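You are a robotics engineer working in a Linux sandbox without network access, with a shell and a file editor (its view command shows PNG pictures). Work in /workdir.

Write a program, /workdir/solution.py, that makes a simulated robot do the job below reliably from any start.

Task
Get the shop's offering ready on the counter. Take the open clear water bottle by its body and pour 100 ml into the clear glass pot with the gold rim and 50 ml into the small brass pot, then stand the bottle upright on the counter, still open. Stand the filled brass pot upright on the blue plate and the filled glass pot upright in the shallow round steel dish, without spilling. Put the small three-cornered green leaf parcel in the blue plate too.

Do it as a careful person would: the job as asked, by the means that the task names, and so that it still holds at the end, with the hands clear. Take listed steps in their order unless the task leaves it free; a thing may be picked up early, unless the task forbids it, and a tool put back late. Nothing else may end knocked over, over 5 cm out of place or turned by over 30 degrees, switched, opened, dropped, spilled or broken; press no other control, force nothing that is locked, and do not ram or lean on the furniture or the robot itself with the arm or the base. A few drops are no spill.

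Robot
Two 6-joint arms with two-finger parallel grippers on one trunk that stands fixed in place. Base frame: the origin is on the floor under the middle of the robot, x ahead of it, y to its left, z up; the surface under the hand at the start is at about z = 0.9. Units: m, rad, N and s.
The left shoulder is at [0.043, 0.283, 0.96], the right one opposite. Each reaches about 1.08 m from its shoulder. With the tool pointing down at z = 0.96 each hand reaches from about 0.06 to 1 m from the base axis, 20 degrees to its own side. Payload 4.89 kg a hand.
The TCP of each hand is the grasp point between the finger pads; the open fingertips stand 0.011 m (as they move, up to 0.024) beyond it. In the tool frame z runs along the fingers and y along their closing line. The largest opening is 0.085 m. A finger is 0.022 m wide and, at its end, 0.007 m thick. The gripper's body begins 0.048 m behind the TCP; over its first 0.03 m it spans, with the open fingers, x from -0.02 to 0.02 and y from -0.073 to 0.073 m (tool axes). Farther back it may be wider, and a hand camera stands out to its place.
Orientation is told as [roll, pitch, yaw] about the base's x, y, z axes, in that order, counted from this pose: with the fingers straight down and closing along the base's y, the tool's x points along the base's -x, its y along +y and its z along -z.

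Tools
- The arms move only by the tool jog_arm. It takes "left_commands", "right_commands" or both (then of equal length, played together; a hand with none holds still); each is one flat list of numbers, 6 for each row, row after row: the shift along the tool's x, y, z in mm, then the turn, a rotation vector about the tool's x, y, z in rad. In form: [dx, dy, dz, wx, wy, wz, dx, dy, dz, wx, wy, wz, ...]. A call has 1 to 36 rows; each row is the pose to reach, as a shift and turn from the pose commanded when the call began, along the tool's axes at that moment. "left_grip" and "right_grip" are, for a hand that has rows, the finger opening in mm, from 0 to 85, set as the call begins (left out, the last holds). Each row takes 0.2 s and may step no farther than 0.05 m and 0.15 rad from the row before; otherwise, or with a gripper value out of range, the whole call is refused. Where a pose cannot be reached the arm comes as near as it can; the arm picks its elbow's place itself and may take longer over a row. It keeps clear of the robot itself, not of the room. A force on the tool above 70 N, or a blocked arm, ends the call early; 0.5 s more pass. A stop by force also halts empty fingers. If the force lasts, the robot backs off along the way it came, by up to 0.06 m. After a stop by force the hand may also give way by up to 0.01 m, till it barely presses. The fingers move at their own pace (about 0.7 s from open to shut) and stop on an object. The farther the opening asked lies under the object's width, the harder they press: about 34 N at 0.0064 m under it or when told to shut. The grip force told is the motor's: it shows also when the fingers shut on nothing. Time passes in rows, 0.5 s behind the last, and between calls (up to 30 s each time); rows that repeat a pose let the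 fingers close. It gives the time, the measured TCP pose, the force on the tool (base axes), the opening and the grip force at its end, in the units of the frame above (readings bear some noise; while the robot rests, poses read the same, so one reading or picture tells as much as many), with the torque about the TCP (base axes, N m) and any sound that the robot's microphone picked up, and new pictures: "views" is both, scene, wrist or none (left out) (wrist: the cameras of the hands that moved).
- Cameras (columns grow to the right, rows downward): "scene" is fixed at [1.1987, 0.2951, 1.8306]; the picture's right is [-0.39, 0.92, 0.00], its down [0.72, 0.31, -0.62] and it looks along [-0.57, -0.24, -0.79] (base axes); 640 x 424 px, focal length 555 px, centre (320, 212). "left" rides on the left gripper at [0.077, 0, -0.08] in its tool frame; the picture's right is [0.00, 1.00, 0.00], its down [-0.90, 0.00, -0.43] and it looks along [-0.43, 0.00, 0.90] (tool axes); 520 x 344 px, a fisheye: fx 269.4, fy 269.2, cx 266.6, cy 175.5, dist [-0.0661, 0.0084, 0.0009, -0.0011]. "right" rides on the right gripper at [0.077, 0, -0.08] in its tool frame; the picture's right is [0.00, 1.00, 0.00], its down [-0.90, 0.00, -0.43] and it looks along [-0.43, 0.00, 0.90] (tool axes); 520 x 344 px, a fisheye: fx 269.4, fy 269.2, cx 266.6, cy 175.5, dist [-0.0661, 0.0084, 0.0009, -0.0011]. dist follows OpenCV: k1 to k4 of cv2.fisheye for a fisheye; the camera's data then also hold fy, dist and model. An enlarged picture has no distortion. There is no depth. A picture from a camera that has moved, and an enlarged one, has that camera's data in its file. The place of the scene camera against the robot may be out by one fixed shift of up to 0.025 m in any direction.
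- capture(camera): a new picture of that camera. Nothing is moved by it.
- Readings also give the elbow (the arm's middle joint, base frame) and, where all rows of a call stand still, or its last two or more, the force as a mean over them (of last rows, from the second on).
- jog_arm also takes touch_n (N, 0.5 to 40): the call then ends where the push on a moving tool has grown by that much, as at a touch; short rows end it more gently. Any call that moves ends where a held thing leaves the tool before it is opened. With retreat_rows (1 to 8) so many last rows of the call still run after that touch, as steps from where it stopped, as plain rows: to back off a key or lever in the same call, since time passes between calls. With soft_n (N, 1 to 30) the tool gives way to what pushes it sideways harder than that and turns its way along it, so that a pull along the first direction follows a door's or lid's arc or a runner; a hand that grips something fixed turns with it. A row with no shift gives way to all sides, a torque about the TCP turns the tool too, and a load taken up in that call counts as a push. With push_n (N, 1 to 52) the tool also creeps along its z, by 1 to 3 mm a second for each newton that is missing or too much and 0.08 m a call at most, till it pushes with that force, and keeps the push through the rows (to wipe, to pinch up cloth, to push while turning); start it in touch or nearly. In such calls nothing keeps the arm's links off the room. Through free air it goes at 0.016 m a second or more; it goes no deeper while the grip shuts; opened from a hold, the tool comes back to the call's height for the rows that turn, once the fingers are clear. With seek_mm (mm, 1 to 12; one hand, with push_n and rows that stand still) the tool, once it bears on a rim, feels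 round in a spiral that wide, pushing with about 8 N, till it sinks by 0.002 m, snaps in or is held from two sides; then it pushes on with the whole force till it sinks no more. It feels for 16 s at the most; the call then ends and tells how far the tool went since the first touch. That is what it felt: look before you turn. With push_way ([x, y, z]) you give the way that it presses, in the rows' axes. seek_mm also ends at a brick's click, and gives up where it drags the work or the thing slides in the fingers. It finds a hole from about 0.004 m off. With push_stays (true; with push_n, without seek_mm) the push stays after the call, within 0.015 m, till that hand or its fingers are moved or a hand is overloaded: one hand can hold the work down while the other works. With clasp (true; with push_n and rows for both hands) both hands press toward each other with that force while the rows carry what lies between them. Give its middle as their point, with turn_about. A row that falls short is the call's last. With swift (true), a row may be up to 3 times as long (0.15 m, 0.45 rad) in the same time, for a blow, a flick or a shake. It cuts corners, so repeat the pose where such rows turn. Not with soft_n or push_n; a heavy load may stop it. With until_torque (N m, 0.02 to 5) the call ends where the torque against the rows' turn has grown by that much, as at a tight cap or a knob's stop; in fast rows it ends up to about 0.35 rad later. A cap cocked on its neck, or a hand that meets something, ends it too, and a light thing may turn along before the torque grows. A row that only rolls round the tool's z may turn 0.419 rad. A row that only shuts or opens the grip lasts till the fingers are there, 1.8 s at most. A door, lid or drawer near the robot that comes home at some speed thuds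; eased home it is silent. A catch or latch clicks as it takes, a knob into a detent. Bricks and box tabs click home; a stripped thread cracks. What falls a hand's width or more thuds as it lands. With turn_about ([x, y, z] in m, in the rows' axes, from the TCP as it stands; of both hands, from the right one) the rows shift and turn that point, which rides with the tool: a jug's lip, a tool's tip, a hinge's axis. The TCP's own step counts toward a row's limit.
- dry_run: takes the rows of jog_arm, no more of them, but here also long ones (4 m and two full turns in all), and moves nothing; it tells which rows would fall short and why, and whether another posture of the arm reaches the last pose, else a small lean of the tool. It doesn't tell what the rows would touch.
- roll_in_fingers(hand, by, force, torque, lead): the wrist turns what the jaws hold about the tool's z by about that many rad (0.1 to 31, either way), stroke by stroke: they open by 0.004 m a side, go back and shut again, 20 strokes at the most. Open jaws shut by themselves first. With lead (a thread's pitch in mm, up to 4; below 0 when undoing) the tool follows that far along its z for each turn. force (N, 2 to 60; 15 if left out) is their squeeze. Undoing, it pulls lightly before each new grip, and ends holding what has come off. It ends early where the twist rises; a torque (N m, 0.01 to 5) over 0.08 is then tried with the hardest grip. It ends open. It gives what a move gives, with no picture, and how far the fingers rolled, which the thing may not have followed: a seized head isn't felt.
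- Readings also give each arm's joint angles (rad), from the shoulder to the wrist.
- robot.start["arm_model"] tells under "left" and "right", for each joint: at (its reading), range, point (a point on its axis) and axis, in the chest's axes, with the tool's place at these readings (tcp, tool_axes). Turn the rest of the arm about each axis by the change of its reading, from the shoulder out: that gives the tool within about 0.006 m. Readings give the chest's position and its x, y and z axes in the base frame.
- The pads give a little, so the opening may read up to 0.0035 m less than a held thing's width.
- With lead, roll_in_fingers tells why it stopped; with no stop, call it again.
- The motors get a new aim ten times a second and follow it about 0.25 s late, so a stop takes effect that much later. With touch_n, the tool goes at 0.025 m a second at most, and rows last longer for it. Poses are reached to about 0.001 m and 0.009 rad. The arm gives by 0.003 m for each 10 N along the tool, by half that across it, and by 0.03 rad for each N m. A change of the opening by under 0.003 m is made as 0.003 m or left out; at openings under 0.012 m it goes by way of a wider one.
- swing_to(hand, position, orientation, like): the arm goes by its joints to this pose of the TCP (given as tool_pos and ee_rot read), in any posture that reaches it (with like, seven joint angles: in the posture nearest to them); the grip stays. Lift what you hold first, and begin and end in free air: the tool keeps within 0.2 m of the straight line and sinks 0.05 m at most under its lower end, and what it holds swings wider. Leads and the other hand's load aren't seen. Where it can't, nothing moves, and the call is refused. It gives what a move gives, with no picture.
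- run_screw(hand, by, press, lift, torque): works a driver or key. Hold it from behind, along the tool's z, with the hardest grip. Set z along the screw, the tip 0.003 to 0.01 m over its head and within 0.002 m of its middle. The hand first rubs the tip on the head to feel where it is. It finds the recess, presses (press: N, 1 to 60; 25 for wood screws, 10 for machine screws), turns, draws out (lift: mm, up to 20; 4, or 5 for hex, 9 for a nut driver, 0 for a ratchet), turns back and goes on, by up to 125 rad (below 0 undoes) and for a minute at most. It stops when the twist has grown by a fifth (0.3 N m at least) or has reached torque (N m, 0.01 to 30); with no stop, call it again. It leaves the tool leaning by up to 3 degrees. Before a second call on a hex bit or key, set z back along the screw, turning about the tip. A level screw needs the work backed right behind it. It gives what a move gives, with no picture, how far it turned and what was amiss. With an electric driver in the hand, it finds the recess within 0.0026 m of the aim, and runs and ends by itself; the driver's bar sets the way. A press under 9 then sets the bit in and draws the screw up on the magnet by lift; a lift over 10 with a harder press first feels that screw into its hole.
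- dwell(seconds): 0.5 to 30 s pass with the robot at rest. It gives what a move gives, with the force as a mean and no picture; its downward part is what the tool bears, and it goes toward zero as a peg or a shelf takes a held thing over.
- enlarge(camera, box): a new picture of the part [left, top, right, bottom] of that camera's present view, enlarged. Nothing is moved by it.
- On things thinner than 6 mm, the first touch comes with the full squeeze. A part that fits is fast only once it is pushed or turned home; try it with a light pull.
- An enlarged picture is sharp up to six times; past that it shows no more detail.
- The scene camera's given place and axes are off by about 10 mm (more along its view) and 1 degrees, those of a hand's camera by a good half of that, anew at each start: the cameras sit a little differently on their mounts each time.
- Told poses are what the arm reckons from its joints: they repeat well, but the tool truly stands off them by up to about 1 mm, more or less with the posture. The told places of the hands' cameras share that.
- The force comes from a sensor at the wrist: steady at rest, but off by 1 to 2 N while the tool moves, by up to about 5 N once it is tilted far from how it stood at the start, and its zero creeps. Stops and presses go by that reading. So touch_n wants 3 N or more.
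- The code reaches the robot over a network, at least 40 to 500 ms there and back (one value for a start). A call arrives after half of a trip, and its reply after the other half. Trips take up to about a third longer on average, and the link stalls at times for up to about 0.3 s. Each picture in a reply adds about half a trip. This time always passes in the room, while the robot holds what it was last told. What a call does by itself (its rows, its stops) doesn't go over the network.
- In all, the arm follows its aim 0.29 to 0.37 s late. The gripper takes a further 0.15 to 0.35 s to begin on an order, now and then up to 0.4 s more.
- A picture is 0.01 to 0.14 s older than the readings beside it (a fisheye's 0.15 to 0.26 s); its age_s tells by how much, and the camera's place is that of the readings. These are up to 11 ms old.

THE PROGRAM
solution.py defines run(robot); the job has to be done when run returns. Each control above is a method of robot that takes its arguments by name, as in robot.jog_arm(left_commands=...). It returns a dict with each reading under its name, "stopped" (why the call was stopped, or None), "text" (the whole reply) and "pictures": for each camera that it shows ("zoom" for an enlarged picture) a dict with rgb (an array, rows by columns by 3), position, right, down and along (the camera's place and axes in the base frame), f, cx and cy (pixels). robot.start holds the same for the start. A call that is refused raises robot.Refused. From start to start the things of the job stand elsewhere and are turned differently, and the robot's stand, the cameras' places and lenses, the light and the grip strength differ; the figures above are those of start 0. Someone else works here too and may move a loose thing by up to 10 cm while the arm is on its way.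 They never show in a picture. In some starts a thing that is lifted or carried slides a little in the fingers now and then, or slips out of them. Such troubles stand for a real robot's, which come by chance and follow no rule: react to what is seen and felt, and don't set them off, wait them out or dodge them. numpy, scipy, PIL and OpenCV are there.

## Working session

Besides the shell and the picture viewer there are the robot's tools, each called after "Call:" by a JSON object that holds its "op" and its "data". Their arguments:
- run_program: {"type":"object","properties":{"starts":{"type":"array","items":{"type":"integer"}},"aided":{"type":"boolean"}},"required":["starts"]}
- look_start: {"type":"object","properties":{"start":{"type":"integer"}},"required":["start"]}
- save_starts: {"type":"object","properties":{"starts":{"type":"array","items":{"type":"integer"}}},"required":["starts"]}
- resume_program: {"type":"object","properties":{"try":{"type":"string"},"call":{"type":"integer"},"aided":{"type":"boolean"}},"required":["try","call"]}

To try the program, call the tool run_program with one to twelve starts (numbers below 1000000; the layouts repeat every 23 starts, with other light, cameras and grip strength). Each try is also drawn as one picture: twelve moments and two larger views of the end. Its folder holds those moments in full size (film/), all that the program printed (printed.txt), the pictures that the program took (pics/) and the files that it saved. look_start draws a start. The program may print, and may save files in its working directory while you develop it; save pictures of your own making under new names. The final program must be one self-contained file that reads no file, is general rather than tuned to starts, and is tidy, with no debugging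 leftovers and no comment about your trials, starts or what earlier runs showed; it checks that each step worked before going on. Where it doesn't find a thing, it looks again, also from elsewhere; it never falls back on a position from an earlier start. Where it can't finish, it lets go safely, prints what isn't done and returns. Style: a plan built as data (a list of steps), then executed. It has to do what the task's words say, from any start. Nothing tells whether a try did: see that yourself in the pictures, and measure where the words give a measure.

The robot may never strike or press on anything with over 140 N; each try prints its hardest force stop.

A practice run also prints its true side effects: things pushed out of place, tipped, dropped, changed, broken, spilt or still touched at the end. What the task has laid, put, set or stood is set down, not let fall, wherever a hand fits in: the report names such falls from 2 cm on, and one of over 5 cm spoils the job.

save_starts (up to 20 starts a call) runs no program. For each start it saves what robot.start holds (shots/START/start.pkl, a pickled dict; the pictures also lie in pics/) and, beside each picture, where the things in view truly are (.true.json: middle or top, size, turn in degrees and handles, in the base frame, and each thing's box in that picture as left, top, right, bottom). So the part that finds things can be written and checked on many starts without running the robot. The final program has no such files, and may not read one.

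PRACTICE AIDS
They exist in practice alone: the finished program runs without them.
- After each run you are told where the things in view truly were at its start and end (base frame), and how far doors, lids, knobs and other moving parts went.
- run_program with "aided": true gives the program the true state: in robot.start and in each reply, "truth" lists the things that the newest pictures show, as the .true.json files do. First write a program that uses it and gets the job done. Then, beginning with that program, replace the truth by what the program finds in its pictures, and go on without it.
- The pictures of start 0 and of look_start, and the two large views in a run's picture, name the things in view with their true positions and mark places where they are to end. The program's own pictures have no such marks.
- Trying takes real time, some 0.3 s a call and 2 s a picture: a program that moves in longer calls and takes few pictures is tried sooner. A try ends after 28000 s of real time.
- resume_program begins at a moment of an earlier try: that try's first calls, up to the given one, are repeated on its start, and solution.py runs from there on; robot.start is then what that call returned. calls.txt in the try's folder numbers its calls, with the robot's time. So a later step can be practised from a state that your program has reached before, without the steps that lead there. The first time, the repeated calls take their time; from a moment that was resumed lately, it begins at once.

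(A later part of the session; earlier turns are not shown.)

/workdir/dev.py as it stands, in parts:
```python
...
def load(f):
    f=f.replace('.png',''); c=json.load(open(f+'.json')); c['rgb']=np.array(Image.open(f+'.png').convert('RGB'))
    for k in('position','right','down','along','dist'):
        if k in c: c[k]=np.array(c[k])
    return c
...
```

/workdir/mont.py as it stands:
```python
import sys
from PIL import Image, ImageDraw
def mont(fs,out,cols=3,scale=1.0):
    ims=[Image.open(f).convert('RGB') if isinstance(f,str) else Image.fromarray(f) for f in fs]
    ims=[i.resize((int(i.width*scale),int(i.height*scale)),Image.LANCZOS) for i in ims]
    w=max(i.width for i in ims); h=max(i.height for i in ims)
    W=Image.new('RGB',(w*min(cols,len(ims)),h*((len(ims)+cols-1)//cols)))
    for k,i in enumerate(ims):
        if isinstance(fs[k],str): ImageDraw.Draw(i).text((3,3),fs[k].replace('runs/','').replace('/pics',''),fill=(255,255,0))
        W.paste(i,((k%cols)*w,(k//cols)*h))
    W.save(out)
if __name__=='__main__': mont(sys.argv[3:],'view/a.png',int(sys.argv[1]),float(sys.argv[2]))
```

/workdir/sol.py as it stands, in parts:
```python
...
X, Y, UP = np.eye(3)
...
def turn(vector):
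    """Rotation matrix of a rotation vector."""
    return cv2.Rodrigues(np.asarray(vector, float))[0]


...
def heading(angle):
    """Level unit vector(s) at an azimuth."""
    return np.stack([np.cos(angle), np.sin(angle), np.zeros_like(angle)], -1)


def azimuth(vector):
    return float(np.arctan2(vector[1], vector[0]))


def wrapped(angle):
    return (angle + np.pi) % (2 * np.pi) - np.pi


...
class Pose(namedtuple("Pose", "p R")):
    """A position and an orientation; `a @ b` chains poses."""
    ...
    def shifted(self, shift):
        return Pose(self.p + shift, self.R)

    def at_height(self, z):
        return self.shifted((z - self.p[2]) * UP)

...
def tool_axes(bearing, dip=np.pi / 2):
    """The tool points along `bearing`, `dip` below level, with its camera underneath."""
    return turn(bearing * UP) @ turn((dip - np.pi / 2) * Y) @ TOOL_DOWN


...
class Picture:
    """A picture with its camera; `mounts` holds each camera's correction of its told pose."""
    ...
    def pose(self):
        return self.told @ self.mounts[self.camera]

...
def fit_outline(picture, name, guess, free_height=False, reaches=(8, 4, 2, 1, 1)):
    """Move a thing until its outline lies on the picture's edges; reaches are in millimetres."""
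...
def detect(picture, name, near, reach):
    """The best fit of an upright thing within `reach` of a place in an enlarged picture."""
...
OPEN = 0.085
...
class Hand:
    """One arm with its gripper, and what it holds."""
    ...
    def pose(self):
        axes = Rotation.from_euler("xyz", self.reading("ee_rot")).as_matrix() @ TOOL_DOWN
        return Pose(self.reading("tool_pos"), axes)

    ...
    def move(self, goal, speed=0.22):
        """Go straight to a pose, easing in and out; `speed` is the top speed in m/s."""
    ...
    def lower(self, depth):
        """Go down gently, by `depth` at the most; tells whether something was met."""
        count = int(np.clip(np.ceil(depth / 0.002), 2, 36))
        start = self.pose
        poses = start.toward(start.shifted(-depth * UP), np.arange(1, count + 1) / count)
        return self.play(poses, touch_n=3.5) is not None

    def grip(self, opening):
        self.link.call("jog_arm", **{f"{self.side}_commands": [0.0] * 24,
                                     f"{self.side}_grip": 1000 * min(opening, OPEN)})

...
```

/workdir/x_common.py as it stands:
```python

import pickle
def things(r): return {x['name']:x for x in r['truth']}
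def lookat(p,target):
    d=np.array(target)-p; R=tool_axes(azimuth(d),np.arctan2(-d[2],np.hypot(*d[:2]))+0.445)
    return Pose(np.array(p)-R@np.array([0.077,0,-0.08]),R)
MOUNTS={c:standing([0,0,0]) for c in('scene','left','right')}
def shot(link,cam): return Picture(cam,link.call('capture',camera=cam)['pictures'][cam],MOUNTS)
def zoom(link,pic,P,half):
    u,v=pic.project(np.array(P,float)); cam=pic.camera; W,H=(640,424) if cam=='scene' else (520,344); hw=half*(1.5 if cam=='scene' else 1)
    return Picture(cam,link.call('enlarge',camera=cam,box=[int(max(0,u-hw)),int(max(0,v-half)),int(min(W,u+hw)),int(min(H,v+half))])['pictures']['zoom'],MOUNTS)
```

Call:
{"op": "run_program", "data": {"starts": [0,23,46], "aided": true}}

```text
start 0: the program crashed; ended at 134 s after 70 calls; force stops 0; side effects: water bottle tipped; spilled 166 ml or g; reel medium was pushed out of place; water bottle was dropped, not set down; something was spilt; picture: runs/007_start0/film.png
truly, at the start (base frame, m): water bottle middle [0.647, 0.05, 1.041], turned -74.0 degrees; glass pot middle [0.683, -0.223, 0.934], turned 20.0 degrees; brass pot middle [0.74, 0.186, 0.93], turned 148.0 degrees; counter top top [0.823, 0.05, 0.9], turned -90.0 degrees; blue plate middle [0.714, 0.422, 0.913], turned -95.0 degrees; parts dish middle [0.668, -0.387, 0.911], turned -117.0 degrees; leaf parcel middle [0.533, 0.241, 0.91], turned 128.0 degrees
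truly, at the end (base frame, m): water bottle middle [0.8, 0.067, 0.933], turned -85.0 degrees; glass pot middle [0.719, -0.258, 0.934], turned 19.0 degrees; brass pot middle [0.74, 0.186, 0.93], turned 148.0 degrees; counter top top [0.823, 0.05, 0.9], turned -90.0 degrees; blue plate middle [0.714, 0.422, 0.913], turned -95.0 degrees; parts dish middle [0.668, -0.387, 0.911], turned -117.0 degrees; leaf parcel middle [0.533, 0.241, 0.91], turned 128.0 degrees; bottle cap middle [0.77, -0.05, 0.908], turned -90.0 degrees; crumpled tissue middle [0.88, 0.033, 0.911], its own corners [[0.907, 0.109, 0.912], [0.947, 0.081, 0.907], [0.852, -0.033, 0.9], [0.831, -0.035, 0.909]], 20% lying open; large silver reel bail middle [0.948, -0.04, 0.996], turned to -0.0 degrees (shut 0.0, open 118.0); large silver reel drag knob middle [0.977, -0.016, 1.005], turned -115.0 degrees; large silver reel spool middle [0.975, -0.035, 0.982], turned -115.0 degrees; large silver reel rotor middle [0.973, -0.052, 0.962], turned to 0.0 degrees (shut 0.0, open 360.0); large silver reel middle [0.937, -0.05, 0.951], turned -115.0 degrees; pen middle [0.91, -0.16, 0.904], turned -145.0 degrees; torn tissue scrap middle [0.932, 0.22, 0.906], its own corners [[0.904, 0.208, 0.902], [0.939, 0.195, 0.9], [0.948, 0.226, 0.902], [0.929, 0.248, 0.9]], 64% lying open
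truly, parts that move: medium silver reel rotor turns from 0 (shut) to 360 (open) degrees: -0 at the start, -0 to -0 on the way, -0 at the end; small silver reel rotor turns from 0 (shut) to 360 (open) degrees: -0 at the start, -0 to -0 on the way, -0 at the end; large silver reel bail turns from 0 (shut) to 118 (open) degrees: -0 at the start, -0 to -0 on the way, -0 at the end; large silver reel rotor turns from 0 (shut) to 360 (open) degrees: 0 at the start, 0 to 0 on the way, 0 at the end
level [ 0.7732 -0.2805  0.8354] 0.63 [0.1422 0.4544] 451.022120994086
weight 4.54
ow: [0.1672, -0.389, 1.3699]
right joints allow a turn about the tool's z of: [2.269, -3.84]
chest position: [0.0002, -0.0, 0.96]
chest axes: [[1.0, 0.0, -0.0001], [0.0, 1.0, 0.0], [0.0001, 0.0, 1.0]]
V 451.022120994086 th [85.76095202 85.58980431] 82 49.0 75.0 [(50.4, -4.6), (51.7, -4.63), (53.0, -4.63), (54.8, -4.65), (56.1, -4.62), (57.4, -4.6), (58.7, -4.6), (60.5, -4.54), (61.9, -4.53), (63.2, -4.52), (64.6, -4.53), (66.4, -4.55), (67.8, -4.56), (69.1, -4.56), (70.3, -4.56), (72.1, -4.5), (73.4, -4.5)]
weight 4.55
level [0.647 0.05  0.9  ] 0.0 [0.1998 0.2749] 636.3207955251772
88, -0.3878, 1.3719]
right joints allow a turn about the tool's z of: [2.094, -3.84]
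chest position: [-0.0001, -0.0, 0.96]
chest axes: [[1.0, 0.0, 0.0003], [0.0, 1.0, -0.0001], [-0.0003, 0.0001, 1.0]]
V 636.3207955251772 th [81.17491197 80.20426714] 80 120.0 126.8 [(121.3, 19.9), (122.7, 19.75), (123.9, 19.8), (125.2, 19.78)]
Traceback (most recent call last):
  File "solution.py", line 643, in run
    A.play([at(t,u) for t,u in zip(np.linspace(th-.25,.7,12),np.linspace(0,.08,12))]); A.move(grasp.shifted(.09*UP)); A.move(grasp.shifted(.006*UP)); weigh()
                                                                                       ~~~~~~^^^^^^^^^^^^^^^^^^^^^^^
  File "solution.py", line 520, in move
    raise Trouble(stopped)
<run_path>.Trouble: stopped in row 12 (right hand): the held thing left the tool; the commanded pose is now the measured one

start 23: the program ran to its end; ended at 134 s after 82 calls; force stops 0; side effects: none; picture: runs/007_start23/film.png
truly, at the start (base frame, m): water bottle middle [0.647, 0.05, 1.041], turned -74.0 degrees; glass pot middle [0.683, -0.223, 0.934], turned 20.0 degrees; brass pot middle [0.74, 0.186, 0.93], turned 148.0 degrees; counter top top [0.823, 0.05, 0.9], turned -90.0 degrees; blue plate middle [0.714, 0.422, 0.913], turned -95.0 degrees; parts dish middle [0.668, -0.387, 0.911], turned -117.0 degrees; leaf parcel middle [0.533, 0.241, 0.91], turned 128.0 degrees
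truly, at the end (base frame, m): water bottle middle [0.65, 0.051, 1.041], turned -74.0 degrees; glass pot middle [0.683, -0.223, 0.934], turned 20.0 degrees; brass pot middle [0.74, 0.186, 0.93], turned 148.0 degrees; counter top top [0.823, 0.05, 0.9], turned -90.0 degrees; blue plate middle [0.714, 0.422, 0.913], turned -95.0 degrees; parts dish middle [0.668, -0.387, 0.911], turned -117.0 degrees; leaf parcel middle [0.533, 0.241, 0.91], turned 128.0 degrees; bottle cap middle [0.77, -0.05, 0.908], turned -90.0 degrees; crumpled tissue middle [0.865, 0.027, 0.912], its own corners [[0.886, 0.098, 0.911], [0.931, 0.079, 0.914], [0.839, -0.039, 0.9], [0.819, -0.044, 0.91]], 20% lying open; large silver reel bail middle [0.948, -0.04, 0.996], turned to -0.0 degrees (shut 0.0, open 118.0); medium silver reel middle [0.93, 0.101, 0.943], turned -129.0 degrees; medium silver reel rotor middle [0.961, 0.091, 0.953], turned to -0.0 degrees (shut 0.0, open 360.0); pen middle [0.91, -0.16, 0.904], turned -145.0 degrees; large silver reel middle [0.937, -0.05, 0.951], turned -115.0 degrees; medium silver reel spool middle [0.966, 0.104, 0.97], turned -129.0 degrees; large silver reel drag knob middle [0.977, -0.016, 1.005], turned -115.0 degrees
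truly, parts that move: medium silver reel rotor turns from 0 (shut) to 360 (open) degrees: -0 at the start, -0 to -0 on the way, -0 at the end; small silver reel rotor turns from 0 (shut) to 360 (open) degrees: -0 at the start, -0 to -0 on the way, -0 at the end; large silver reel bail turns from 0 (shut) to 118 (open) degrees: -0 at the start, -0 to -0 on the way, -0 at the end
level [ 0.7473 -0.2327  0.8533] 0.68 [0.1362 0.4304] 431.72017573043047
weight 4.529999999999999
 [0.1691, -0.3891, 1.3701]
right joints allow a turn about the tool's z of: [2.269, -3.84]
chest position: [0.0002, 0.0001, 0.96]
chest axes: [[1.0, 0.0, -0.0001], [0.0, 1.0, 0.0], [0.0001, 0.0, 1.0]]
V 431.72017573043047 th [86.21985904 86.50657757] 87 44.2 65.1 [(45.3, -5.6), (46.4, -5.36), (47.5, -4.99), (48.8, -4.72), (49.9, -4.58), (51.0, -4.45), (52.1, -4.37), (53.4, -4.29), (54.5, -4.24), (55.6, -4.19), (56.7, -4.17), (58.0, -4.16), (59.2, -4.13), (60.3, -4.07), (61.4, -4.05), (62.7, -4.05), (63.8, -4.03)]
weight 4.14
level [ 0.7511 -0.2306  0.8534] 0.68 [0.1376 0.437 ] 436.22396295861677
w: [0.172, -0.389, 1.3689]
right joints allow a turn about the tool's z of: [2.269, -3.84]
chest position: [0.0002, 0.0001, 0.96]
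chest axes: [[1.0, 0.0, -0.0001], [0.0, 1.0, 0.0], [0.0001, 0.0, 1.0]]
V 436.22396295861677 th [86.85478438 87.19424849] 88 104.5 110.3 [(105.6, -3.8), (106.7, -3.78), (107.8, -3.68), (108.9, -3.64)]
weight 3.6
level [ 0.7498 -0.2146  0.8557] 0.63 [0.1414 0.4298] 448.4485282922652

start 46: the program ran to its end; ended at 139 s after 82 calls; force stops 0; side effects: none; picture: runs/007_start46/film.png
truly, at the start (base frame, m): water bottle middle [0.647, 0.05, 1.041], turned -74.0 degrees; glass pot middle [0.683, -0.223, 0.934], turned 20.0 degrees; brass pot middle [0.74, 0.186, 0.93], turned 148.0 degrees; counter top top [0.823, 0.05, 0.9], turned -90.0 degrees; blue plate middle [0.714, 0.422, 0.913], turned -95.0 degrees; parts dish middle [0.668, -0.387, 0.911], turned -117.0 degrees; leaf parcel middle [0.533, 0.241, 0.91], turned 128.0 degrees
truly, at the end (base frame, m): water bottle middle [0.649, 0.052, 1.041], turned -76.0 degrees; glass pot middle [0.683, -0.223, 0.934], turned 20.0 degrees; brass pot middle [0.74, 0.186, 0.93], turned 148.0 degrees; counter top top [0.823, 0.05, 0.9], turned -90.0 degrees; blue plate middle [0.714, 0.422, 0.913], turned -95.0 degrees; parts dish middle [0.668, -0.387, 0.911], turned -117.0 degrees; leaf parcel middle [0.533, 0.241, 0.91], turned 128.0 degrees; bottle cap middle [0.77, -0.05, 0.908], turned -90.0 degrees; crumpled tissue middle [0.865, 0.027, 0.912], its own corners [[0.886, 0.098, 0.911], [0.931, 0.079, 0.914], [0.839, -0.039, 0.9], [0.819, -0.044, 0.91]], 20% lying open; large silver reel bail middle [0.948, -0.04, 0.996], turned to -0.0 degrees (shut 0.0, open 118.0); medium silver reel middle [0.93, 0.101, 0.943], turned -129.0 degrees; medium silver reel rotor middle [0.961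, 0.091, 0.953], turned to -0.0 degrees (shut 0.0, open 360.0); pen middle [0.91, -0.16, 0.904], turned -145.0 degrees; large silver reel middle [0.937, -0.05, 0.951], turned -115.0 degrees; medium silver reel spool middle [0.966, 0.104, 0.97], turned -129.0 degrees; large silver reel drag knob middle [0.977, -0.016, 1.005], turned -115.0 degrees
truly, parts that move: medium silver reel rotor turns from 0 (shut) to 360 (open) degrees: -0 at the start, -0 to -0 on the way, -0 at the end; small silver reel rotor turns from 0 (shut) to 360 (open) degrees: -0 at the start, -0 to -0 on the way, -0 at the end; large silver reel bail turns from 0 (shut) to 118 (open) degrees: -0 at the start, -0 to -0 on the way, -0 at the end
level [ 0.7217 -0.1616  0.8704] 0.53 [0.1504 0.4995] 477.4014461877487
weight 4.5
lbow: [0.168, -0.389, 1.3701]
right joints allow a turn about the tool's z of: [2.269, -3.84]
chest position: [0.0002, 0.0, 0.96]
chest axes: [[1.0, 0.0, -0.0001], [0.0, 1.0, 0.0], [0.0001, 0.0, 1.0]]
V 477.4014461877487 th [85.12340311 85.13147925] 85 44.8 66.3 [(46.0, -6.7), (47.1, -6.4), (48.3, -6.22), (49.6, -6.05), (50.7, -5.93), (51.9, -5.85), (53.0, -5.82), (54.3, -5.77), (55.5, -5.74), (56.6, -5.71), (57.7, -5.68), (59.1, -5.61), (60.2, -5.62), (61.3, -5.63), (62.5, -5.64), (63.8, -5.61), (65.0, -5.6)]
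weight 5.5600000000000005
level [ 0.7243 -0.157   0.8707] 0.54 [0.1516 0.4843] 481.26183524047974
bow: [0.1669, -0.389, 1.3701]
right joints allow a turn about the tool's z of: [2.269, -3.84]
chest position: [0.0002, 0.0, 0.96]
chest axes: [[1.0, 0.0, -0.0001], [0.0, 1.0, 0.0], [0.0001, 0.0, 1.0]]
V 481.26183524047974 th [85.77817609 85.58996848] 86 107.1 113.9 [(109.2, -5.8), (110.3, -5.56), (111.5, -5.53), (112.6, -5.53)]
weight 4.88
level [ 0.7245 -0.1687  0.8692] 0.54 [0.1488 0.4677] 472.2542607841072
```

View /workdir/runs/007_start0/film.png

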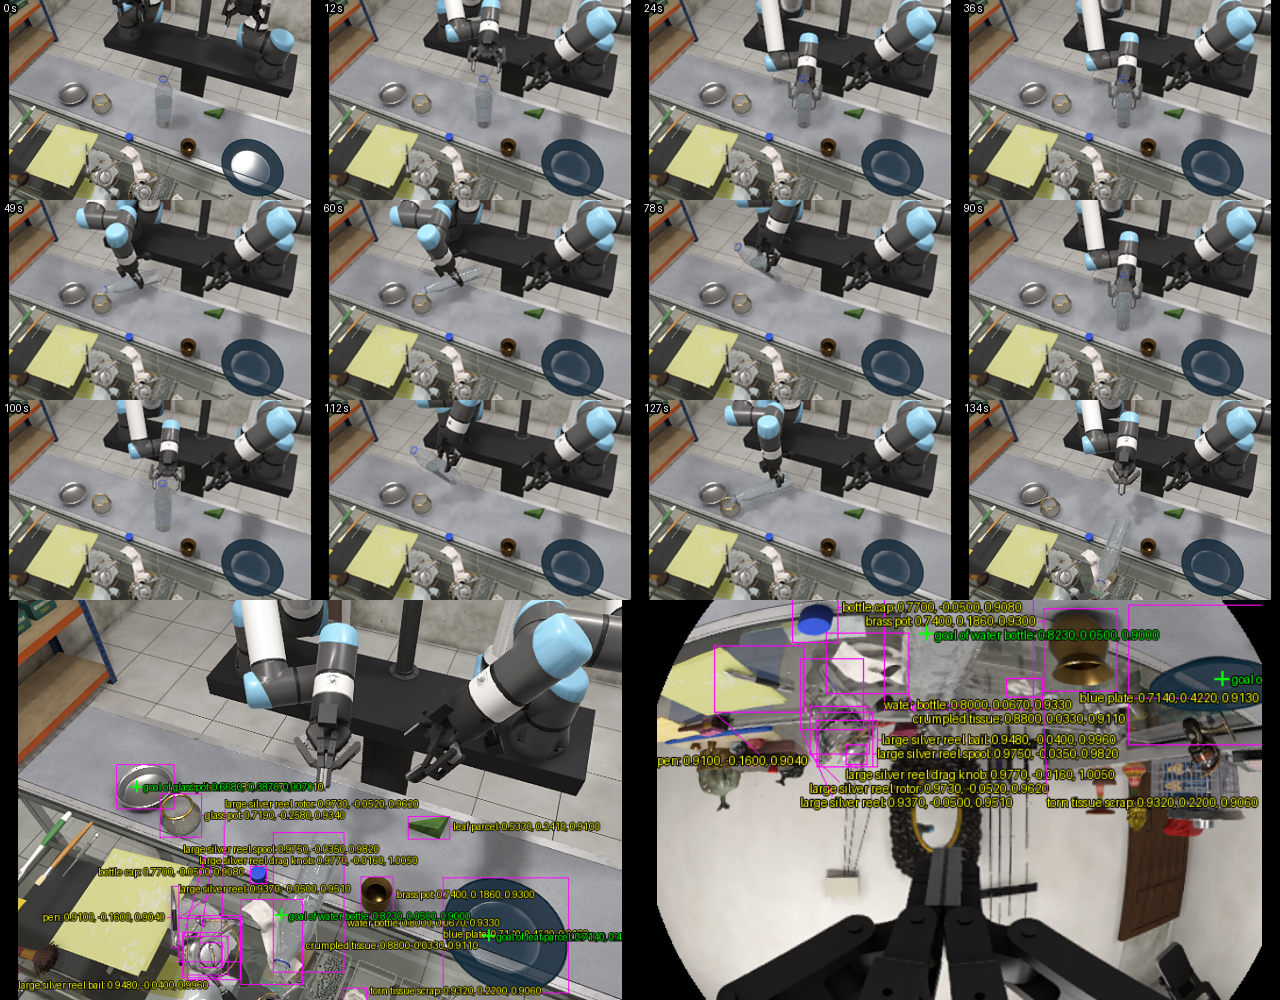

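```bash
cd /workdir && ls runs/007_start23/pics | grep png | tr '\n' ' '; cd runs/007_start23/pics; python3 ../../../mont.py 2>/dev/null; cd /workdir; python3 mont.py 4 0.6 $(ls runs/007_start23/pics/*zoom*.png | head -12); sed -n 1,70p runs/007_start0/calls.txt | cut -c1-60 | tr '\n' ';'
```

```text
000_left.png 000_right.png 000_scene.png 004_left.png 005_zoom.png 006_zoom.png 033_zoom.png 038_zoom.png 044_zoom.png 050_zoom.png 068_left.png 069_zoom.png 070_zoom.png 071_zoom.png 100_left.png 101_zoom.png 102_zoom.png 103_zoom.png 1 1.7 s jog_arm;2 6.1 s jog_arm;3 6.4 s capture;4 7.0 s enlarge;5 7.6 s enlarge;6 12.0 s jog_arm;7 13.9 s jog_arm;8 16.0 s jog_arm;9 18.4 s jog_arm;10 20.0 s jog_arm;11 22.0 s jog_arm;12 23.7 s jog_arm;13 26.6 s dwell;14 29.6 s jog_arm;15 32.4 s dwell;16 34.1 s jog_arm;17 36.4 s jog_arm;18 38.2 s jog_arm;19 42.0 s jog_arm;20 46.2 s jog_arm;21 49.0 s dwell;22 50.4 s jog_arm;23 51.7 s dwell;24 53.0 s dwell;25 53.3 s enlarge;26 54.8 s dwell;27 56.1 s dwell;28 57.4 s dwell;29 58.7 s dwell;30 59.0 s enlarge;31 60.5 s dwell;32 61.9 s dwell;33 63.2 s dwell;34 64.6 s dwell;35 64.9 s enlarge;36 66.4 s dwell;37 67.8 s dwell;38 69.1 s dwell;39 70.3 s dwell;40 70.6 s enlarge;41 72.1 s dwell;42 73.4 s dwell;43 75.0 s jog_arm;44 78.3 s jog_arm;45 82.1 s jog_arm;46 83.9 s jog_arm;47 85.3 s jog_arm;48 87.0 s jog_arm;49 89.8 s dwell;50 92.2 s jog_arm;51 95.1 s dwell;52 97.1 s jog_arm;53 99.9 s dwell;54 100.3 s capture;55 100.7 s enlarge;56 101.2 s enlarge;57 101.9 s enlarge;58 104.0 s jog_arm;59 106.5 s jog_arm;60 108.5 s jog_arm;61 112.3 s jog_arm;62 117.2 s jog_arm;63 120.0 s dwell;64 121.3 s jog_arm;65 122.7 s dwell;66 123.9 s dwell;67 125.2 s dwell;68 126.8 s jog_arm;69 130.3 s jog_arm;70 133.7 s jog_arm;
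```

View /workdir/view/a.png

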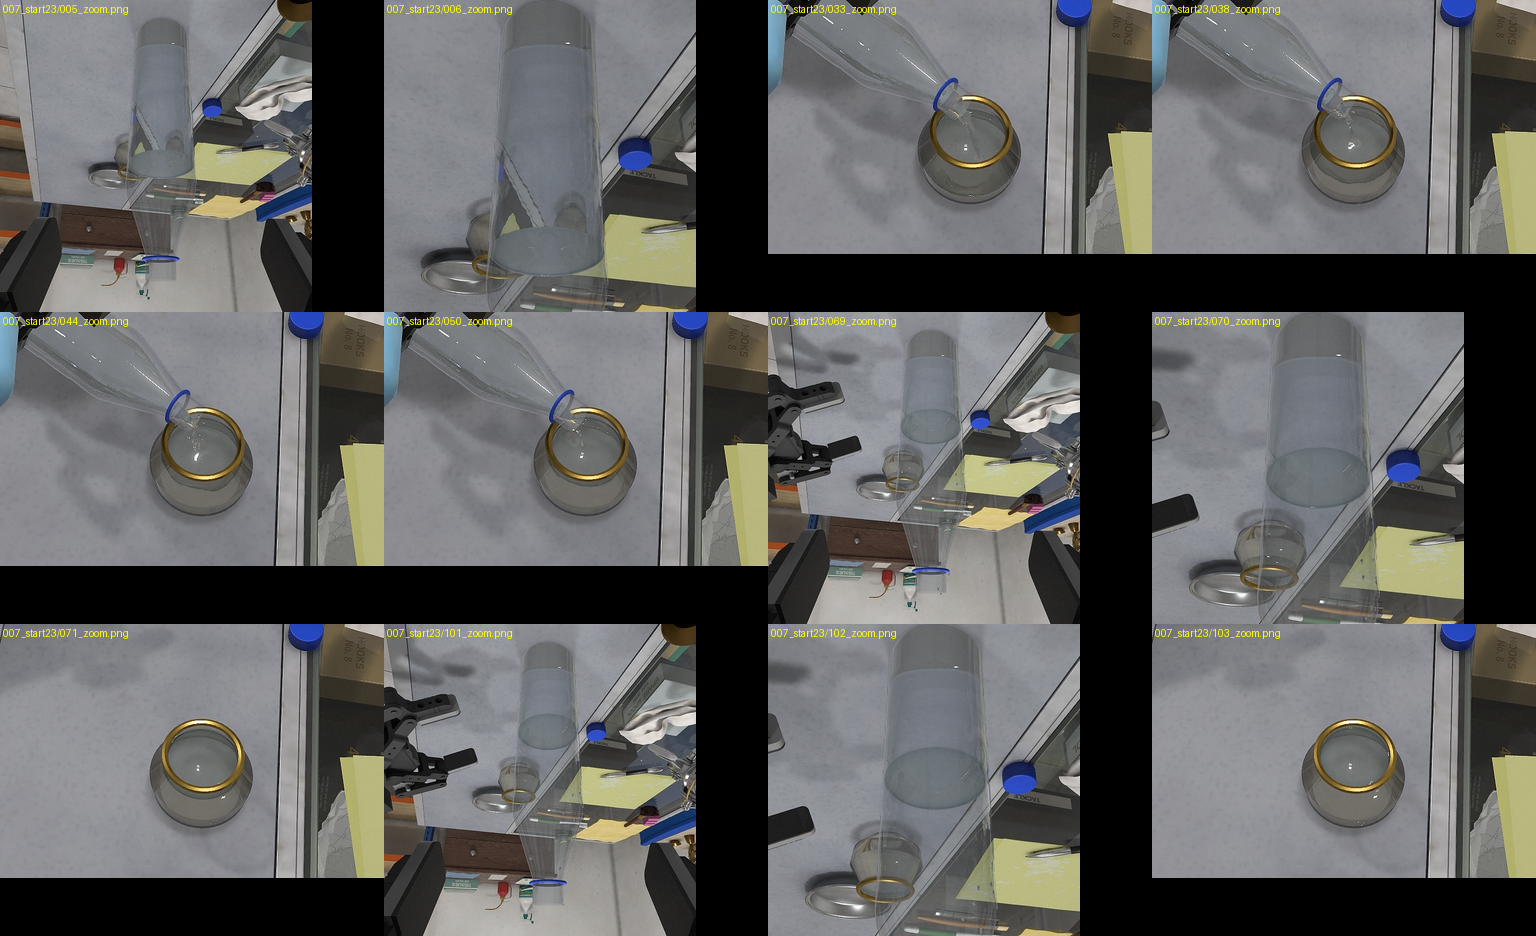

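```bash
cd /workdir && cat > exp6.py <<'EOF'
class Log(Link):
    tag=''; log=[]
    def call(self,control,**a):
        r=super().call(control,**a); self.log.append((self.tag,control,{k:v for k,v in r.items() if k!='pictures'})); return r
def run(robot):
    link=Log(robot); L,A=Hand(link,'left'),Hand(link,'right'); T=things(robot.start)
    P=lambda n: np.array(things(link.readings).get(n,T[n])['centre'][:2]+[.9])
    def tag(t): link.tag=t
    def bottle():
        b=P('water bottle'); az=.3; grasp=Pose(b+.115*UP-.004*heading(az),tool_axes(az,np.radians(22))); pre=grasp.shifted(-.09*heading(az))
        A.move(pre.shifted(.1*UP)); A.move(pre); A.move(grasp); tag('right|water bottle'); A.grip(0); up=grasp.shifted(.04*UP); A.move(up)
        for k in range(2):
            A.move(up.shifted(-.1*Y)); link.call('dwell',seconds=4); A.move(up.shifted(.05*UP))
            A.move(Pose(up.p+.05*UP,up.R@turn(1.1*Y))); link.call('dwell',seconds=4); A.move(up.shifted(.05*UP)); A.move(up)
        A.move(grasp.shifted(.015*UP)); A.lower(.025); tag(''); A.grip(OPEN); A.move(pre); A.move(pre.shifted(.15*UP))
    def carry(H,n,off,z,yaw,goal,w):
        p=P(n)+off; R=tool_axes(yaw); H.move(Pose(p+.2*UP,R)); H.grip(w); H.move(Pose(p+z*UP,R)); tag(H.side+'|'+n); H.grip(0)
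        H.move(Pose(p+(z+.05)*UP,R)); 
        for k in range(2):
            H.move(Pose(goal+(z+.05)*UP,R)); link.call('dwell',seconds=3); H.move(Pose(p+(z+.05)*UP,R))
        H.move(Pose(goal+(z+.05)*UP,R)); H.move(Pose(goal+(z+.025)*UP,R)); H.lower(.03); H.grip(w); tag(''); H.move(Pose(goal+.25*UP,R))
    pl=P('blue plate'); y=np.radians(T['leaf parcel']['yaw'])
    L.move(L.pose.at_height(1.3))
    for f in (bottle,lambda:carry(A,'glass pot',0,.071,0,P('parts dish'),OPEN),lambda:carry(L,'brass pot',0,.043,0,pl+.035*X,.08),
              lambda:carry(L,'leaf parcel',0,.026,y-np.pi,pl-.04*X,.07)):
        try: f()
        except Trouble as e:
            print('TROUBLE',link.tag,e); tag('')
            for H in (L,A): H.grip(OPEN); H.move(H.pose.at_height(1.25))
    pickle.dump(link.log,open('log.pkl','wb'))
EOF
cat sol.py x_common.py exp6.py > solution.py
python3 - <<'EOF'
import pickle,numpy as np
from sol import *
views,M=pickle.load(open('views.pkl','rb'))
for v in views:
    if v['n']=='parcel' and v['pic'].camera!='scene':
        p=Picture(v['pic'].camera,v['pic'].data,M[v['i']]); f=detect(p,'parcel',v['t'],.04); g=fit_outline(p,'parcel',f.pose.at_height(.9)) if 0 else f
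        y=np.radians(v['yaw']); print(v['i'],round(f.quality,2),round(np.degrees(wrapped(azimuth(f.pose.R[:,0])-y)),1),(1e3*turn(-y*UP)@(f.pose.p-v['t'])).round(1))
EOF
```

```text
0 0.8 -3.0 [11.6 -0.6  3. ]
0 0.95 -3.1 [11.7 -1.3 -1.8]
1 0.87 -1.1 [ 9.7 -2.  -4.7]
1 0.93 -2.2 [ 8.7 -8.7 -7.2]
2 0.81 -2.3 [ 8.5 -0.8 -7.1]
2 0.97 -2.2 [ 9.1  0.2 -0.8]
3 0.77 -2.0 [  7.5  -2.7 -19.2]
3 0.95 -2.5 [ 8.2 -2.6  0.1]
4 0.99 -2.3 [10.  -0.8  3.1]
4 1.0 -2.6 [ 9.5  1.6 -1.8]
5 1.0 -2.2 [8.7 0.  0.2]
5 0.94 -2.2 [14.7  3.8 -6. ]
6 1.0 -1.9 [8.1 0.6 1.9]
6 0.95 -2.2 [10.9 -3.6 -3.7]
7 1.0 -2.1 [8.4 0.8 1. ]
7 0.97 -2.2 [ 8.6 -1.1 -0.6]
8 0.99 -2.8 [ 8.7  0.6 -0.8]
8 0.95 -3.0 [ 9.8  1.2 -4.2]
9 0.84 -3.1 [ 9.8 -0.4 -9.5]
9 0.88 -2.5 [ 46.3 -28.3 -44.3]
```

```bash
cd /workdir && sed -i "s/carry(L,'leaf parcel',0,.026,y-np.pi/carry(L,'leaf parcel',.009*heading(y),.026,y-np.pi-.04/" exp6.py && cat sol.py x_common.py exp6.py > solution.py
```

```text
(no output)
```

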